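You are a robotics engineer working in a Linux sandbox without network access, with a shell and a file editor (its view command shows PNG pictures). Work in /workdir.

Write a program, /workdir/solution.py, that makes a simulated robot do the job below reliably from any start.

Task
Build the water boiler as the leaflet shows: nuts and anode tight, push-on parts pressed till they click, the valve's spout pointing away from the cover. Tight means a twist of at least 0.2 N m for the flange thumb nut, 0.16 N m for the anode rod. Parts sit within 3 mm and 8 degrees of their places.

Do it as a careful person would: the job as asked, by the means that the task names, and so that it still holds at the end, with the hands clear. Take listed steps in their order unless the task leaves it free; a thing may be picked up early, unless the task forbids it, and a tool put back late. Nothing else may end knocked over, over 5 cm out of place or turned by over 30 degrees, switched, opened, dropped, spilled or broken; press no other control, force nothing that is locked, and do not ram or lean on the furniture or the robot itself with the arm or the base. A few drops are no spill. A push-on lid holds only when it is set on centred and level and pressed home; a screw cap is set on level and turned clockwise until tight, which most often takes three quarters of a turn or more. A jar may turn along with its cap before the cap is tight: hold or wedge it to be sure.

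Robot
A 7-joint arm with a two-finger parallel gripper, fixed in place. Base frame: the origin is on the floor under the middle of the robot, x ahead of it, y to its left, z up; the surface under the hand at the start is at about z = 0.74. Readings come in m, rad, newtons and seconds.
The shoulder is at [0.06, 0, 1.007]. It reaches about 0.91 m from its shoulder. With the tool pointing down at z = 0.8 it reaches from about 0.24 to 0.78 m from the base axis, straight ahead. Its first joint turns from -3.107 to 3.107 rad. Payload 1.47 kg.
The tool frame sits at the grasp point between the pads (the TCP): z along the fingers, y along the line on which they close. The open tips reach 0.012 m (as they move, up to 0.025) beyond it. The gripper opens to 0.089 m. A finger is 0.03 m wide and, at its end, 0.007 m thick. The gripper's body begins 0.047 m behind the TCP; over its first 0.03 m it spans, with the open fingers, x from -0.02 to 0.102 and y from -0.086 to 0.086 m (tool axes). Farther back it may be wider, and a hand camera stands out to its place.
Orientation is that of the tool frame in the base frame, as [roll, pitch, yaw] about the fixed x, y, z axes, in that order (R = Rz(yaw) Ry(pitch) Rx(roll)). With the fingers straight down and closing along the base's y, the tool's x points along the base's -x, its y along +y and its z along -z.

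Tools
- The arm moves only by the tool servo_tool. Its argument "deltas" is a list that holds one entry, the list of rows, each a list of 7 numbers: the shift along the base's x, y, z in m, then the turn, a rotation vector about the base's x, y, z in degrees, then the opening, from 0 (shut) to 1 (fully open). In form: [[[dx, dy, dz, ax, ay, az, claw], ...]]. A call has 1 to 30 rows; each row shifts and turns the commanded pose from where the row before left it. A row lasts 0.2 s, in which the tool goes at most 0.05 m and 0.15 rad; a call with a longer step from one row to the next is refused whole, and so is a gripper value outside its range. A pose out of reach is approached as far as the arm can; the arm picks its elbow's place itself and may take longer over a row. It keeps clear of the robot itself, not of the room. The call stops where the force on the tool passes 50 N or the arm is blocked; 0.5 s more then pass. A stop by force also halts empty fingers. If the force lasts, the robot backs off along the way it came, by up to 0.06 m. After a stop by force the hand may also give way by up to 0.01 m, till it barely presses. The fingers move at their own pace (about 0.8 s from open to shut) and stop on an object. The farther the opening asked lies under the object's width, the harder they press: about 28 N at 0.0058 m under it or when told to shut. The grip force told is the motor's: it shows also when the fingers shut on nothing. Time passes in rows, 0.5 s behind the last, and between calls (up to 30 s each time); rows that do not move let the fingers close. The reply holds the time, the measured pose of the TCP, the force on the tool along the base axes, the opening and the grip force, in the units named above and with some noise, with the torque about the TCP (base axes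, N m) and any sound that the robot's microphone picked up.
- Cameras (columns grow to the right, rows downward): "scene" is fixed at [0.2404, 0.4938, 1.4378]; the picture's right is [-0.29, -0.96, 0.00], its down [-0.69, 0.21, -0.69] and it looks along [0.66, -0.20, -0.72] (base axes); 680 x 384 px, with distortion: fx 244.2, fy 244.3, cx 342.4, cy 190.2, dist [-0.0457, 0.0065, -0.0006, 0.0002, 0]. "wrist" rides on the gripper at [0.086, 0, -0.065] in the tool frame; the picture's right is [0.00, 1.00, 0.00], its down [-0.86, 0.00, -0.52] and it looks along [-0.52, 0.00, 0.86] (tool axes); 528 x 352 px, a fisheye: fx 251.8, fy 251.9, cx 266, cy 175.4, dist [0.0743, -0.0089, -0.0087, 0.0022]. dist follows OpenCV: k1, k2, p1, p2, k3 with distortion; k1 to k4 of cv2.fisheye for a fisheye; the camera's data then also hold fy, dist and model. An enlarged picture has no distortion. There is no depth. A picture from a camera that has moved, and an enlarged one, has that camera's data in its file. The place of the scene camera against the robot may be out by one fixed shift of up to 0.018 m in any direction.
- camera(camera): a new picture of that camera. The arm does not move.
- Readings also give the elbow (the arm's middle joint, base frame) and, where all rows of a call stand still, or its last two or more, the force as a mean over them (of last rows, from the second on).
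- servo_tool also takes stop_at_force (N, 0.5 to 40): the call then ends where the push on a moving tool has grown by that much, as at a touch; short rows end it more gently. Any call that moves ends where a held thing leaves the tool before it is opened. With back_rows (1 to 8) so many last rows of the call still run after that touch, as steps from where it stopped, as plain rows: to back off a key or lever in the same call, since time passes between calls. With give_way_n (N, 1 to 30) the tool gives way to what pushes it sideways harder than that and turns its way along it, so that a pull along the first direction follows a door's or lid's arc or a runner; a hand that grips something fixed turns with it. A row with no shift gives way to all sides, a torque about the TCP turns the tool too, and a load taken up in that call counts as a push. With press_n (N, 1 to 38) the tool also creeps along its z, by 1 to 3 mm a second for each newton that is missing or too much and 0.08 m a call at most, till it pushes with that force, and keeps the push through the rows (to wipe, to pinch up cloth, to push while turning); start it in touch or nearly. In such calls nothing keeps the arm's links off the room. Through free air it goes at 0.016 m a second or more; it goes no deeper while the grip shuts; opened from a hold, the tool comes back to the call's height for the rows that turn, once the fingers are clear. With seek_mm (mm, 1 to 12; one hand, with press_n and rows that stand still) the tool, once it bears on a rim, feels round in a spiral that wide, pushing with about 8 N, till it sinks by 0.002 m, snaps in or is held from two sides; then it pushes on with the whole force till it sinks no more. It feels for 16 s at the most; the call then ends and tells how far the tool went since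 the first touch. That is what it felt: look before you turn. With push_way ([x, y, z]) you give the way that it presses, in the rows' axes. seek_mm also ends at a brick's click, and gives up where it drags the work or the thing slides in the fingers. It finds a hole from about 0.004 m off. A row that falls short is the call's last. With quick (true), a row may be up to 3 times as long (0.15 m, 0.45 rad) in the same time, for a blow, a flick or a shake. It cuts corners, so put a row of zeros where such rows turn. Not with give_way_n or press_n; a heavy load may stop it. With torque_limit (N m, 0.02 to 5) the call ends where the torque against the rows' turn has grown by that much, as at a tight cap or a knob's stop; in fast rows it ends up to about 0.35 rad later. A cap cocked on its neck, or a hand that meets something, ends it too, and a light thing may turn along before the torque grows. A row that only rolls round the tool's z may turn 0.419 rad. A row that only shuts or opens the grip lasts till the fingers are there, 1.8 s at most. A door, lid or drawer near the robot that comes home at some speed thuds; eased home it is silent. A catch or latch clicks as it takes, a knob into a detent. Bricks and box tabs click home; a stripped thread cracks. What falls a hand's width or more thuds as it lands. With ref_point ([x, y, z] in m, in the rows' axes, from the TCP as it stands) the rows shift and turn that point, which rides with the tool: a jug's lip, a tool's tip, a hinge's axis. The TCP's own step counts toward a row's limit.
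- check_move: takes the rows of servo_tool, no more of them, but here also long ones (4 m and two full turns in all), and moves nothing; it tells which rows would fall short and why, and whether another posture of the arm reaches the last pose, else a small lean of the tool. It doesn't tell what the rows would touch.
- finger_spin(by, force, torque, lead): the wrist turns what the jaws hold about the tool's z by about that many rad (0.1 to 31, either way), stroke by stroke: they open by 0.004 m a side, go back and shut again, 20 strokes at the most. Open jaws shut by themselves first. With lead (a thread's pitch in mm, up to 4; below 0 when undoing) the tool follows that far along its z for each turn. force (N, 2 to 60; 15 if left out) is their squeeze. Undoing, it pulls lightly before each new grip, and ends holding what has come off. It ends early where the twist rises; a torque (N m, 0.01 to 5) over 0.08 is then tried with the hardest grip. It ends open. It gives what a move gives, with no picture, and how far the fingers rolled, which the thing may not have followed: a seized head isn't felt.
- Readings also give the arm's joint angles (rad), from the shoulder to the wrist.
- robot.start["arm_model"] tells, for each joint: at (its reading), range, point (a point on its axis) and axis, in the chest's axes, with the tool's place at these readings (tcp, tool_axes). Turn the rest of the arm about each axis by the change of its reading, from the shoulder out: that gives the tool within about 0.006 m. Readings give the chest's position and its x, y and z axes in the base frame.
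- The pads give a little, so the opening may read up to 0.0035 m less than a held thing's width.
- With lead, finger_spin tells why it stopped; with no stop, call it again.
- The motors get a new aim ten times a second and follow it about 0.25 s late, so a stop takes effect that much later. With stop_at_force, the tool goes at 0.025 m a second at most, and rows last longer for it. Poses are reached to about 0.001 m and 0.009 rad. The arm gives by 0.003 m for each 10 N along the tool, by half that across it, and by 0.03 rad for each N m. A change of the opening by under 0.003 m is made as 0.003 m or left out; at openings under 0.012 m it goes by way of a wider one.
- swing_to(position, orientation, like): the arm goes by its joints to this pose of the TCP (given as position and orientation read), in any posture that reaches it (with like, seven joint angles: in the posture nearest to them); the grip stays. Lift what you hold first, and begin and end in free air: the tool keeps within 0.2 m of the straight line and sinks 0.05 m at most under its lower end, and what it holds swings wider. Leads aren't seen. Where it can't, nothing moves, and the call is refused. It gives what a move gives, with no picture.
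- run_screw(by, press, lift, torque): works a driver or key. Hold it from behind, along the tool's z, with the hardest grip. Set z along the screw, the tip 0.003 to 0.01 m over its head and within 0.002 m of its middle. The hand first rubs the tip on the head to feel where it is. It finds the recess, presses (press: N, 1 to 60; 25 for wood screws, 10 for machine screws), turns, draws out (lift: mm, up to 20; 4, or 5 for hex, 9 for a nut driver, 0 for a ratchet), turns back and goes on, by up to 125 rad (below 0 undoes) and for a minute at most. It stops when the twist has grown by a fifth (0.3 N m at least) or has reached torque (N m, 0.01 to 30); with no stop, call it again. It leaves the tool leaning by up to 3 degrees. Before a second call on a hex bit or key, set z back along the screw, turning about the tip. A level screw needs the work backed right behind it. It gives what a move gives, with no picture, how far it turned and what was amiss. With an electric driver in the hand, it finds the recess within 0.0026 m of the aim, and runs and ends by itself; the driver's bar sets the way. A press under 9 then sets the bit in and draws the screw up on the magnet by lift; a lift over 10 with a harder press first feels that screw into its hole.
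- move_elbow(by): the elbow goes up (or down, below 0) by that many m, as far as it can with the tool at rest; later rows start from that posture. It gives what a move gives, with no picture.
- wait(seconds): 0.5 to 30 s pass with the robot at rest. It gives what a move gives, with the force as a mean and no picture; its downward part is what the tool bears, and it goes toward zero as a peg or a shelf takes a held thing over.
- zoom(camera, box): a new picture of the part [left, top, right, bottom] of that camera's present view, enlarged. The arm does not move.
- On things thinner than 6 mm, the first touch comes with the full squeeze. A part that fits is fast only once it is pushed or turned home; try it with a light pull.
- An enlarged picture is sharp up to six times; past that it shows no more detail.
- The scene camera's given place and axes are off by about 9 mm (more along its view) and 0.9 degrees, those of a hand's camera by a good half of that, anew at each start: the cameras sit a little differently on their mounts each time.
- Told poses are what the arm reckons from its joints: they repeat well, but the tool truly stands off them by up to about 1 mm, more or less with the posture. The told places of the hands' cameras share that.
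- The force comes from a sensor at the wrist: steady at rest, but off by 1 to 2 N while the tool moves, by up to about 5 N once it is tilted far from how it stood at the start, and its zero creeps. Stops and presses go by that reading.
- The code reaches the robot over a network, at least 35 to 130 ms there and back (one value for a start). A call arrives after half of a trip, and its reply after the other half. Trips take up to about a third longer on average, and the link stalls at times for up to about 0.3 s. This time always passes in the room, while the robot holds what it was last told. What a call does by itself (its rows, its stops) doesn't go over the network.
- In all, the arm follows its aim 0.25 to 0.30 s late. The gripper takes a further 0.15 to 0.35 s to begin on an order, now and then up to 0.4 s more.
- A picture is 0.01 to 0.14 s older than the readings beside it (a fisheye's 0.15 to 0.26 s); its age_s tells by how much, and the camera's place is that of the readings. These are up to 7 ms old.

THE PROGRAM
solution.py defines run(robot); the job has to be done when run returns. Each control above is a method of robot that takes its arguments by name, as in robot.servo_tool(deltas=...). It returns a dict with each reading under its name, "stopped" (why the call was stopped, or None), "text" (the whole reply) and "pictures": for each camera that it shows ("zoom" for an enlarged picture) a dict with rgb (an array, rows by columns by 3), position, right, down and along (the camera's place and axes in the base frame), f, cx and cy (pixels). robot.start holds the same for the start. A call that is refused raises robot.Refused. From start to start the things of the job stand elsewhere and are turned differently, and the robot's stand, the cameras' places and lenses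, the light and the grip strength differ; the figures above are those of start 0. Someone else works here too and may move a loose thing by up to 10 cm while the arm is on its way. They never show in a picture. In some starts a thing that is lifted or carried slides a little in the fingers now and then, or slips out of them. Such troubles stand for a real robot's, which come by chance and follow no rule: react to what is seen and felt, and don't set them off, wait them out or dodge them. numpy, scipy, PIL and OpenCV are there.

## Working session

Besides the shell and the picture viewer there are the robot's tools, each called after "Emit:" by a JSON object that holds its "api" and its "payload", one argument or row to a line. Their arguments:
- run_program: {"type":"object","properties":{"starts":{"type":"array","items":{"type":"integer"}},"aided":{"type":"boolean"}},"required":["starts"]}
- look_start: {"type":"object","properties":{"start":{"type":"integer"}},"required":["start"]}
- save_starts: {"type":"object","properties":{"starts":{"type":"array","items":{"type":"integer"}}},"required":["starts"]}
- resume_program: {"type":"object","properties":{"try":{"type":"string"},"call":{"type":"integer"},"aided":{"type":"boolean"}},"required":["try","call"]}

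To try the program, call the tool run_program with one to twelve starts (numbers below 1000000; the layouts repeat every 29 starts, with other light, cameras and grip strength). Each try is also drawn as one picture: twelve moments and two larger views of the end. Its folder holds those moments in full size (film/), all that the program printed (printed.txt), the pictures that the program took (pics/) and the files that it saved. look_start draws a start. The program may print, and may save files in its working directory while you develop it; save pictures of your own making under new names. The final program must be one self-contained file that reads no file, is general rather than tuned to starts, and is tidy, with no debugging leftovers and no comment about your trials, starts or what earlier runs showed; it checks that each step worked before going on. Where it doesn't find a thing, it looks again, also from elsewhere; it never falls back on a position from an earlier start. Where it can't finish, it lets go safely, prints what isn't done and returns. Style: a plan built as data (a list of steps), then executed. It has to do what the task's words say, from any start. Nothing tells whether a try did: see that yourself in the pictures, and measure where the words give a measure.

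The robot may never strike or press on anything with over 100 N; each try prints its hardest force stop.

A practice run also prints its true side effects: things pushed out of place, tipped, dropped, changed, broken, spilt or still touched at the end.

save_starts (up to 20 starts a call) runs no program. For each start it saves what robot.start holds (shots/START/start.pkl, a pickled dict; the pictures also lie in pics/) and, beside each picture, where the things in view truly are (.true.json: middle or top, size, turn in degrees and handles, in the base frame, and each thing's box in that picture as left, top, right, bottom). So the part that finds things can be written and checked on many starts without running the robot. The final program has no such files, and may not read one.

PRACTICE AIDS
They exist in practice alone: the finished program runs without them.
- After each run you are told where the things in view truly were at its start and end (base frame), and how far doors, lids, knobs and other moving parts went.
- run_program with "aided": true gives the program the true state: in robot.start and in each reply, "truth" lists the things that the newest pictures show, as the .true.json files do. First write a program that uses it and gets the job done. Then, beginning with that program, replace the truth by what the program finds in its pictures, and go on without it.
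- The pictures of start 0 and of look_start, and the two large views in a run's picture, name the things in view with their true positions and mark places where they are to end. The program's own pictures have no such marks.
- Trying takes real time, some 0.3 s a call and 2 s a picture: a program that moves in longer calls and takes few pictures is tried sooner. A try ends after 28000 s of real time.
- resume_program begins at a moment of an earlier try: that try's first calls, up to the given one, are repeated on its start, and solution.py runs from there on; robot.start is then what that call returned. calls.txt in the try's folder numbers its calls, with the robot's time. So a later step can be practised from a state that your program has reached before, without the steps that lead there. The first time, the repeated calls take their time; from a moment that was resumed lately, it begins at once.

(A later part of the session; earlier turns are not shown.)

View /workdir/runs/041_start226/film.png

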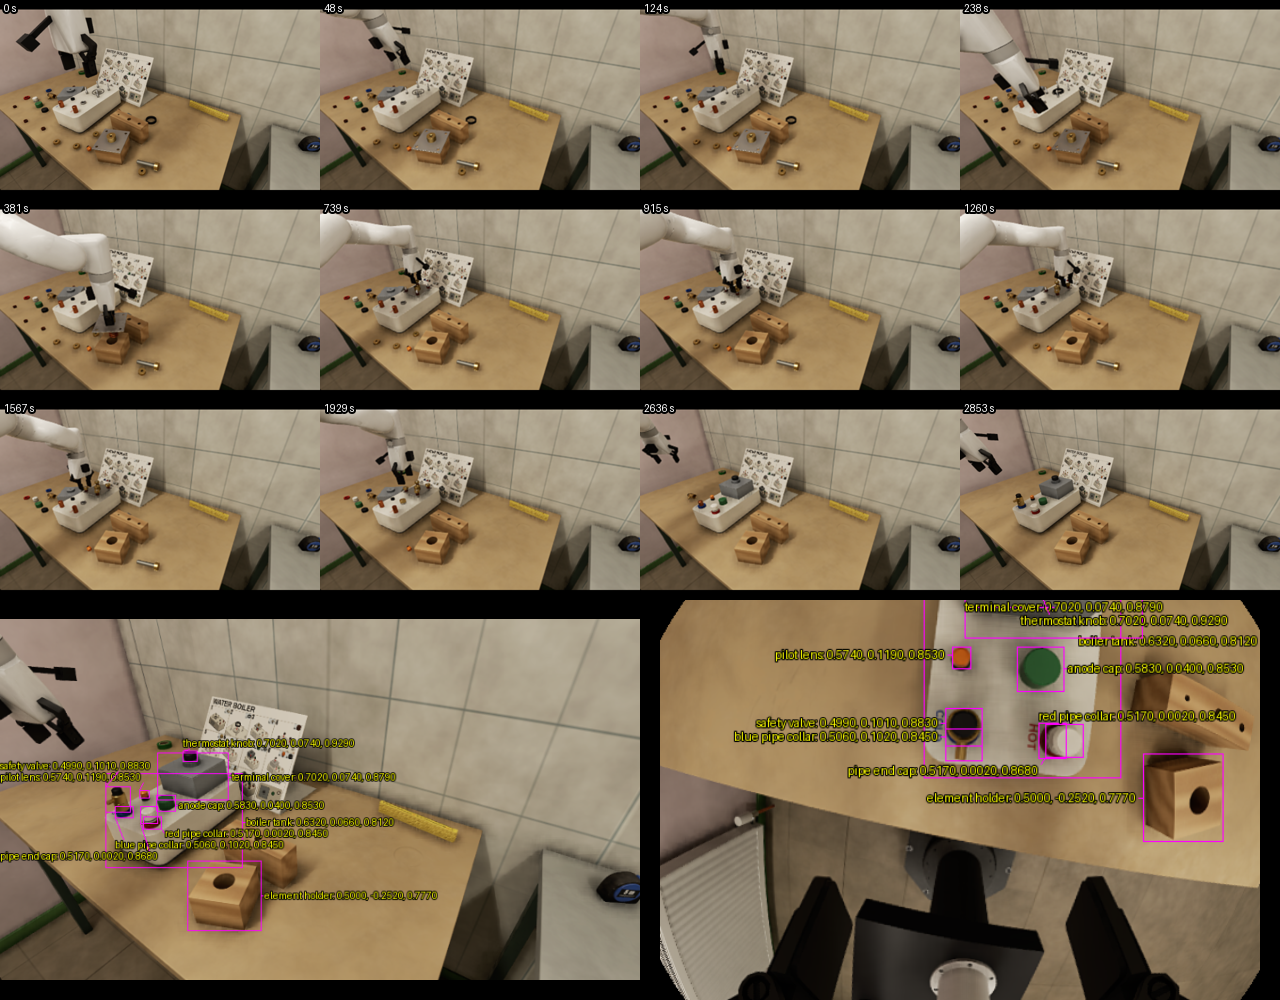

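```bash
cd /workdir && ./lg.sh 041 226 '=== valve' 'zzz' | grep -v "look_at_tank" | cut -c1-150 | tail -22; for s in $(seq 217 228); do echo "$s snaps $(grep -o 'snap' keep/041_start$s/log.txt | wc -l) pops $(grep -c 'heard.*pop' keep/041_start$s/log.txt) tight $(grep -c 'rose to the torque' keep/041_start$s/log.txt) crack $(grep -ci 'crack' keep/041_start$s/log.txt) leant $(grep -c 'leant' keep/041_start$s/log.txt)"; done; grep -h "heard" keep/041_*/log.txt | grep -o "heard: [a-z, ]*" | sort | uniq -c
```

```text
 fit[1427] spout_error gasket d [1.4 0.1 4.9] [0. 0. 0.] 0.53
 SPOUT[1428] 0.5
 [1433] sv {'stop_at_force': 5} f [-1.0, -0.5, 1.6] w 0.0 21.3 | stopped in row 11 touch
 nudge [-0. 0. -2.5] -> [-0.8 0. 3.2] z 940.6
 nudge [-0.2 0. -2.5] -> [-0.5 -0.7 7.3] z 940.6
 nudge [-0.1 -0.1 -2.5] -> [-1.4 -1. 10.3] z 940.5
 nudge [-0.3 -0.2 -2.5] -> [-2.7 -0.7 14.9] z 940.5
 nudge [-0.5 -0.1 -2.5] -> [-4.3 -1.3 18.4] z 940.4
 nudge [-0.9 -0.3 -2.5] -> [-5.2 -1.1 22.5] z 940.4
 nudge [-1. -0.2 -2.5] -> [-5. -0.5 25. ] z 940.3
 nudge [-1. -0.1 -2.5] -> [-4.6 -1.3 27.7] z 939.3
 nudge [-0.9 -0.3 -2.5] -> [-4.6 -1. 31. ] z 939.3
 [1443] sv {} f [-8.5, -3.0, 31.4] w 0.0 22.0 | heard: snap 
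 nudge [-0.9 -0.2 -2.5] -> [-7.6 -2.4 30.3] z 934.7
 nudge [ 5.8 1.5 13.6] -> [-5.9 -1.9 9.2] z 934.8
 nudge [-1.2 -0.4 4.1] -> [-2.3 -0.4 3.5] z 934.9
 fit[1449] looks_home valve d [ 0. -0.1 -0.8] [-0.3 1.7 -1.1] 0.94
 LOOKS HOME valve True
 fit[1454] spout_error gasket d [ 1.6 0.1 -5.9] [0. 0. 0.] 0.92
 SPOUT[1455] 0.5
The valve is in place.
The boiler is built.
217 snaps 7 pops 0 tight 5 crack 0 leant 0
218 snaps 7 pops 0 tight 5 crack 0 leant 0
219 snaps 7 pops 0 tight 5 crack 0 leant 0
220 snaps 7 pops 0 tight 5 crack 0 leant 0
221 snaps 7 pops 0 tight 5 crack 0 leant 0
222 snaps 7 pops 0 tight 5 crack 0 leant 0
223 snaps 7 pops 0 tight 5 crack 0 leant 0
224 snaps 7 pops 0 tight 5 crack 0 leant 0
225 snaps 7 pops 0 tight 5 crack 0 leant 0
226 snaps 7 pops 0 tight 5 crack 0 leant 0
227 snaps 8 pops 1 tight 5 crack 0 leant 0
228 snaps 7 pops 0 tight 5 crack 0 leant 0
      1 heard: pop 
     85 heard: snap 
      3 heard: thud 
```

```bash
cd /workdir && cat src/10_solids.py src/25_colours.py | cut -c1-170
```

```text
# ---------------------------------------------------------------- solids

class Lathe:
    """A turned solid: an outline of (radius, height) corners, anticlockwise, swept round z."""

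    def __init__(self, colour, outline, place=None):
        self.colour = colour
        self.place = np.eye(4) if place is None else place
        self.back = np.linalg.inv(self.place)
        self.corners = np.array(outline, float) * MM
        self.steps = np.roll(self.corners, -1, axis=0) - self.corners
        self.normals = unit(self.steps[:, ::-1] * [1, -1])
        self.radius = self.corners[:, 0].max()
        self.low, self.high = self.corners[:, 1].min(), self.corners[:, 1].max()

    def hit(self, eye, rays):
        """How far along each ray the solid is first met; inf where it is missed."""
        o, d = apply(self.back, eye), rays @ self.back[:3, :3].T
        first = np.full(len(d), np.inf)
        flat_dd, flat_od, flat_oo = d[:, 0] ** 2 + d[:, 1] ** 2, d[:, :2] @ o[:2], o[:2] @ o[:2]
        near = flat_od ** 2 >= flat_dd * (flat_oo - self.radius ** 2)
        flat_dd, flat_od, rise = flat_dd[near], flat_od[near], d[near, 2]
        best = first[near]
        with np.errstate(all="ignore"):
            for (r, z), (dr, dz) in zip(self.corners, self.steps):
                if abs(dz) < 1e-9:
                    t = (z - o[2]) / rise
                    along = (np.sqrt(flat_oo + 2 * t * flat_od + t * t * flat_dd) - r) / dr
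                elif r > 0 or r + dr > 0:
                    r0, r1 = r + dr / dz * (o[2] - z), dr / dz * rise
                    a, b = flat_dd - r1 * r1, flat_od - r0 * r1
                    root = np.sqrt(b * b - a * (flat_oo - r0 * r0))
                    t = (-b - np.sign(dz) * root) / a
                    along = (o[2] + t * rise - z) / dz
                else:
                    continue
                best = np.where((t > 0) & (along >= 0) & (along <= 1) & (t < best), t, best)
        first[near] = best
        return first

    def edges(self, eye, gap):
        """Points on the rims and outlines seen from eye, with their tangents and outward normals."""
        o = apply(self.back, eye)
        found = []
        outward = unit(self.normals + np.roll(self.normals, 1, axis=0))
        for (r, z), (dr, dz), (nr, nz), (out_r, out_z) in zip(self.corners, self.steps, self.normals, outward):
            if r > 0:
                a = np.linspace(0, 2 * np.pi, max(10, int(2 * np.pi * r / gap)), endpoint=False)
                c, s, one = np.cos(a), np.sin(a), np.ones_like(a)
                found.append(np.c_[r * c, r * s, z * one, -s, c, 0 * one, out_r * c, out_r * s, out_z * one])
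            if nr > 0.9 and abs(dz) > 2 * gap:
                cosine = (nr * r + nz * (z - o[2])) / (nr * np.hypot(o[0], o[1]) + 1e-12)
                if abs(cosine) < 0.95:
                    t = np.linspace(0, 1, int(abs(dz) / gap) + 2)[1:-1, None]
                    for side in (-1, 1):
                        out = level(heading(o) + side * np.arccos(cosine))
                        rest = np.r_[unit(dr * out + dz * UP), nr * out + nz * UP]
                        found.append(np.c_[(r + t * dr) * out + (z + t * dz) * UP, np.tile(rest, (len(t), 1))])
        return placed_edges(self.place, np.vstack(found))

    def distance(self, points):
        """Distance of points from the solid's enclosing cylinder, below zero inside."""
        p = apply(self.back, points)
        return outside(np.hypot(p[..., 0], p[..., 1]) - self.radius, np.maximum(self.low - p[..., 2], p[..., 2] - self.high))

    def skin(self, gap):
        rings = []
        for (r, z), (dr, dz) in zip(self.corners, self.steps):
            for t in np.arange(0, 1, gap / np.hypot(dr, dz)):
                a = np.linspace(0, 2 * np.pi, 4 * (int(np.pi * (r + t * dr) / 2 / gap) + 1), endpoint=False)
                rings.append(np.c_[(r + t * dr) * np.cos(a), (r + t * dr) * np.sin(a), np.full(len(a), z + t * dz)])
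        return apply(self.place, np.vstack(rings))


class Block:
    """A box between two corners whose upright edges may be rounded."""

    def __init__(self, colour, low, high, rounding=0.0, place=None):
        self.colour = colour
        low, high = np.array(low, float) * MM, np.array(high, float) * MM
        self.place = (np.eye(4) if place is None else place) @ shift(*(low + high) / 2)
        self.back = inverse(self.place)
        self.half, self.rounding = np.abs(high - low) / 2, rounding * MM
        arc = np.linspace(0, np.pi / 2, 5) if rounding else [0.0]
        self.corners = np.array([np.sign(level((k + 0.5) * np.pi / 2))[:2] * (self.half[:2] - self.rounding)
                                 + self.rounding * level(a + k * np.pi / 2)[:2] for k in range(4) for a in arc])
        self.steps = np.roll(self.corners, -1, axis=0) - self.corners
        self.normals = np.c_[unit(self.steps[:, ::-1] * [1, -1]), np.zeros(len(self.steps))]
        self.faces = np.vstack([self.normals, UP, -UP])
        self.offsets = np.r_[(self.normals[:, :2] * self.corners).sum(1), self.half[2], self.half[2]]

    def hit(self, eye, rays):
        o, d = apply(self.back, eye), rays @ self.back[:3, :3].T
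        rate = d @ self.faces.T + 1e-15
        t = (self.offsets - self.faces @ o) / rate
        enter, leave = np.where(rate < 0, t, -np.inf).max(1), np.where(rate > 0, t, np.inf).min(1)
        return np.where((enter < leave) & (enter > 0), enter, np.inf)

    def edges(self, eye, gap):
        found = []

        def line(start, step, out):
            t = np.linspace(0, 1, max(1, int(norm(step) / gap)) + 2)[1:-1, None]
            found.append(np.c_[start + t * step, np.tile(np.r_[unit(step), unit(out)], (len(t), 1))])

        for k, (corner, step) in enumerate(zip(self.corners, self.steps)):
            for side in (-1, 1):
                line(np.r_[corner, side * self.half[2]], np.r_[step, 0], self.normals[k] + side * UP)
            if not self.rounding:
                line(np.r_[corner, -self.half[2]], 2 * self.half[2] * UP, self.normals[k] + self.normals[k - 1])
        return placed_edges(self.place, np.vstack(found))

    def distance(self, points):
        p = np.abs(apply(self.back, points)) - self.half
        return outside(outside(p[..., 0] + self.rounding, p[..., 1] + self.rounding) - self.rounding, p[..., 2])

    def skin(self, gap):
        axes = [np.linspace(-h, h, int(np.ceil(2 * h / gap)) + 1) for h in self.half]
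        grid = np.stack(np.meshgrid(*axes), -1).reshape(-1, 3)
        return apply(self.place, grid[(np.abs(grid) > self.half - 1e-9).any(1)])


def outside(a, b):
    """Signed distance from the corner region where both a and b are below zero."""
    return np.hypot(np.maximum(a, 0), np.maximum(b, 0)) + np.minimum(np.maximum(a, b), 0)


def placed_edges(pose, edges):
    return np.c_[apply(pose, edges[:, :3]), edges[:, 3:6] @ pose[:3, :3].T, edges[:, 6:] @ pose[:3, :3].T]


def rod(colour, radius, low, high, place=None, bevel=(0, 0)):
    """A cylinder, bevelled at its foot and top by the two sizes of bevel."""
    foot = [(radius - bevel[0], low), (radius, low + bevel[0])] if bevel[0] else [(radius, low)]
    top = [(radius, high - bevel[1]), (radius - bevel[1], high)] if bevel[1] else [(radius, high)]
    return Lathe(colour, [(0, low), *foot, *top, (0, high)], place)


def tube(colour, bore, radius, low, high, place=None, bevel=(0, 0)):
    """A ring whose bore is bevelled at its foot and top by the two sizes of bevel."""
    foot = [(bore, low + bevel[0]), (bore + bevel[0], low)] if bevel[0] else [(bore, low)]
    top = [(bore + bevel[1], high), (bore, high - bevel[1])] if bevel[1] else [(bore, high)]
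    return Lathe(colour, [*foot, (radius, low), (radius, high), *top], place)


def cup(colour, bore, depth, radius, high, bevel):
    """A cap that is open at its foot; its mouth and its top are bevelled by the two sizes of bevel."""
    return Lathe(colour, [(0, depth), (bore, depth), (bore, bevel[0]), (bore + bevel[0], 0), (radius, 0),
                          (radius, high - bevel[1]), (radius - bevel[1], high), (0, high)])


def hole(radius, height, place=None, colour="hole"):
    """The mouth of a hole in a top face."""
    return Lathe(colour, [(0, height - 0.1), (radius, height + 0.05), (0, height + 0.05)], place)


def at(x, y, z=0.0):
    return shift(x * MM, y * MM, z * MM)


class Shape:
    """Solids that make up one rigid thing."""

    def __init__(self, *solids):
        self.solids = solids
        self.skins = [s.skin(max(3 * MM, 0.1 * np.ptp(s.skin(0.05), axis=0).max())) for s in solids]
        self.skin = np.vstack(self.skins)
        self.middle = (self.skin.min(0) + self.skin.max(0)) / 2
        self.reach = norm(self.skin - self.middle).max()
        self.is_round = all(isinstance(s, Lathe) and np.allclose(s.place, np.eye(4)) for s in solids)

    def cast(self, pose, eye, rays):
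        """For rays from eye: how far the first solid is, and its index (-1 where none is met)."""
        eye, rays = apply(inverse(pose), eye), rays @ pose[:3, :3]
        far, which = np.full(len(rays), np.inf), np.full(len(rays), -1)
        near = norm(np.cross(rays, self.middle - eye)) < self.reach * 1.02
        if near.any():
            hits = np.array([s.hit(eye, rays[near]) for s in self.solids])
            far[near] = hits.min(0)
            which[near] = np.where(np.isfinite(hits.min(0)), hits.argmin(0), -1)
        return far, which

    def from_above(self, pose, places):
        """The height of the top over each (x, y), and the index of the solid there; 0 and -1 beside the shape."""
        eye = apply(pose, self.middle) + 30 * UP
        rays = unit(np.c_[places, np.full(len(places), pose[2, 3])] - eye)
        far, which = self.cast(pose, eye, rays)
        return np.where(which < 0, 0, eye[2] + np.minimum(far, 99) * rays[:, 2]), which

    def joined(self, other, pose):
        """This shape with another one fixed to it."""
        added = [copy.copy(solid) for solid in other.solids]
        for solid in added:
            solid.place, solid.back = pose @ solid.place, solid.back @ inverse(pose)
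        return Shape(*self.solids, *added)

    def edges(self, pose, eye, gap):
        eye = apply(inverse(pose), eye)
        return placed_edges(pose, np.vstack([s.edges(eye, gap) for s in self.solids]))

    def distance(self, pose, points):
        points = apply(inverse(pose), points)
        return np.min([s.distance(points) for s in self.solids], axis=0)


# ---------------------------------------------------------------- colours

# Mean brightness, yellowness and redness (see Picture.tones), then the lower triangle of their spread.
COLOURS = {
    "black": (3.67, -0.24, -0.11, 0.34, -0.02, 0.06, -0.02, 0.03, 0.03),
    "blue": (4.27, -0.86, -0.56, 0.29, 0.01, 0.07, -0.02, 0.09, 0.04),
    "brass": (4.82, 0.23, 0.05, 0.34, -0.1, 0.07, -0.07, 0.03, 0.03),
    "brown": (3.75, 0.02, 0.34, 0.41, 0.0, 0.07, -0.04, 0.03, 0.06),
    "copper": (4.35, 0.21, 0.41, 0.26, -0.06, 0.09, -0.07, 0.07, 0.04),
    "floor": (4.82, -0.15, -0.08, 0.21, -0.01, 0.02, -0.01, 0.0, 0.02),
    "green": (4.61, 0.15, -0.65, 0.33, -0.04, 0.04, -0.04, -0.02, 0.09),
    "grey": (4.77, -0.29, -0.16, 0.28, -0.02, 0.03, -0.02, 0.02, 0.02),
    "hole": (3.13, -0.07, 0.06, 0.51, 0.1, 0.17, 0.03, 0.13, 0.07),
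    "orange": (4.71, 0.55, 0.38, 0.27, -0.08, 0.15, -0.08, 0.05, 0.04),
    "red": (3.93, -0.16, 0.93, 0.31, -0.03, 0.05, -0.09, -0.03, 0.11),
    "steel": (5.22, -0.27, -0.15, 0.24, -0.01, 0.03, -0.01, 0.01, 0.02),
    "table": (4.82, -0.01, 0.0, 0.26, -0.02, 0.03, -0.02, 0.01, 0.02),
    "white": (5.23, -0.23, -0.13, 0.23, -0.02, 0.03, -0.02, 0.02, 0.02),
    "wood": (4.8, 0.07, 0.07, 0.3, -0.04, 0.04, -0.04, 0.02, 0.02),
    "zinc": (4.69, -0.16, -0.11, 0.32, -0.04, 0.04, -0.03, 0.02, 0.02),
}
```

```bash
cd /workdir && grep -nE '#|"""' src/30_fit.py src/60_find.py src/62_study.py | cut -d: -f3- | cut -c1-170; cat src/*.py > /tmp/s.py; python3 - <<'E'
import ast,re,collections
s=open('/tmp/s.py').read(); t=ast.parse(s)
words=collections.Counter(re.findall(r'[A-Za-z_]\w*',s))
names=[n.name for n in ast.walk(t) if isinstance(n,(ast.FunctionDef,ast.ClassDef))]+[x.id for n in t.body if isinstance(n,ast.Assign) for tg in n.targets for x in ast.walk(tg) if isinstance(x,ast.Name)]+[a.asname or a.name for n in t.body if isinstance(n,(ast.Import,ast.ImportFrom)) for a in n.names]
print('unused:',[n for n in names if words[n]<2 and not n.startswith('__')])
print('io:',re.findall(r'.*(?:open\(|pickle|imwrite|imread|truth|sleep).*',s))
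print('prints:',len(re.findall(r'print\(',s)),'longest',max(map(len,s.split('\n'))), sum(len(l)>140 for l in s.split('\n')))
E
```

```text
# ---------------------------------------------------------------- pictures and shape fitting
    """An enlarged (pinhole) picture of the wrist camera, with the hand as it stood."""
        """Each pixel's brightness, yellowness and redness; the last two count from the table's tint."""
        """For each colour, a half-size picture of how like it the pixels are, from 0 to 255."""
        odds["brass"] = np.maximum(odds["brass"], 0.4 * odds["white"])  # glare bleaches brass
        """Which points lie in the picture and are hidden neither by the hand nor by the others."""
    """How well the pictures show the shape's colours where it is in view, from 0 to 1."""
    """How sure a find is, from the share of its borders that is borne out and from its colour match."""
    """The visible edges of a posed shape in one picture, and the contrast found across them."""
        """Pixels that each edge moves across itself per shift along and turn about the frame's axes."""
        """Offset and strength of the best edge near each point."""
    """The pose after a shift along and a turn about the axes of frame."""
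    """Moves a pose till the shape's edges lie on the edges in the pictures.
    """
    """The camera's true place on the hand, and the shape's pose, from pictures taken all round it."""
# ---------------------------------------------------------------- finding things
    """The table as seen from straight above, put together from several pictures."""
        """Leaves the pixels of a known thing out of all later searches."""
        """How like a colour the level plane at height z looks, by cells along x and y."""
        """The likeliest poses in the area of a thing that lies in some way, each with its score."""
    """An area of one colour. Probes with a sign below zero lie just outside it, where the colour should end."""
    """A lying thing from above: its patches, its pose at them, and the turns that are worth trying."""
    """The yellowness and redness of the commonest warm colour in the pictures."""
    """The corners of the table top."""
    """Level axes, with x along the heading of the pose's axis."""
    """Fits a thing at rest, which may be slack mm from the pose; returns its pose and how sure that is."""
    if thing.kind == "stand":                  # its colour is too like the table's to tell how it is turned
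    elif thing.kind == "valve" and not lies:   # the spout's edges are easily mistaken for those of its shadow
# ---------------------------------------------------------------- things that have tumbled
    """For each of the ways: points spread over what is seen of a shape from there, their colours, and the area seen."""
    """For each colour, how much likelier it makes the pixels of a picture than the known things do."""
        """How much likelier the picture is with the shape at each of many poses."""
        """Points round which much of a shape's colours shows, each with the share of it that does."""
    """Lets many random poses climb toward what the pictures show; returns the best few that differ."""
    """The pose with its axis made vertical if it nearly is."""
    """How well pictures from several sides bear a pose out: a worth to rank poses by, and a trust."""
    """The pose of a shape that may lie in any way near the first of some likely poses, and the trust in it."""
    """The pose of a shape between the fingers, where it may have slid or swung about the pads."""
    if shape.reach < 0.035:   # one picture tells distance poorly, so small parts are taken to slide downward only
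    """By how much the spout of an upright valve, seen from above, stands off the x axis of a pose."""
unused: ['run']
io: []
prints: 5 longest 144 3
```

```bash
cd /workdir && python3 - <<'E'
from ed import *
sub('src/80_build.py',
('ATTEMPTS, SAME_TROUBLES = 10, 5','ATTEMPTS, SAME_TROUBLES = 12, 6'),
('''            except Trouble as trouble:
                print(f"While getting clear''','''            except Exception as trouble:
                print(f"While getting clear'''))
E
cat src/*.py > solution.py && python3 -m py_compile solution.py && cp -r src src_042 && md5sum solution.py
```

```text
718ca85a2b89997975b5728561a41516  solution.py
```

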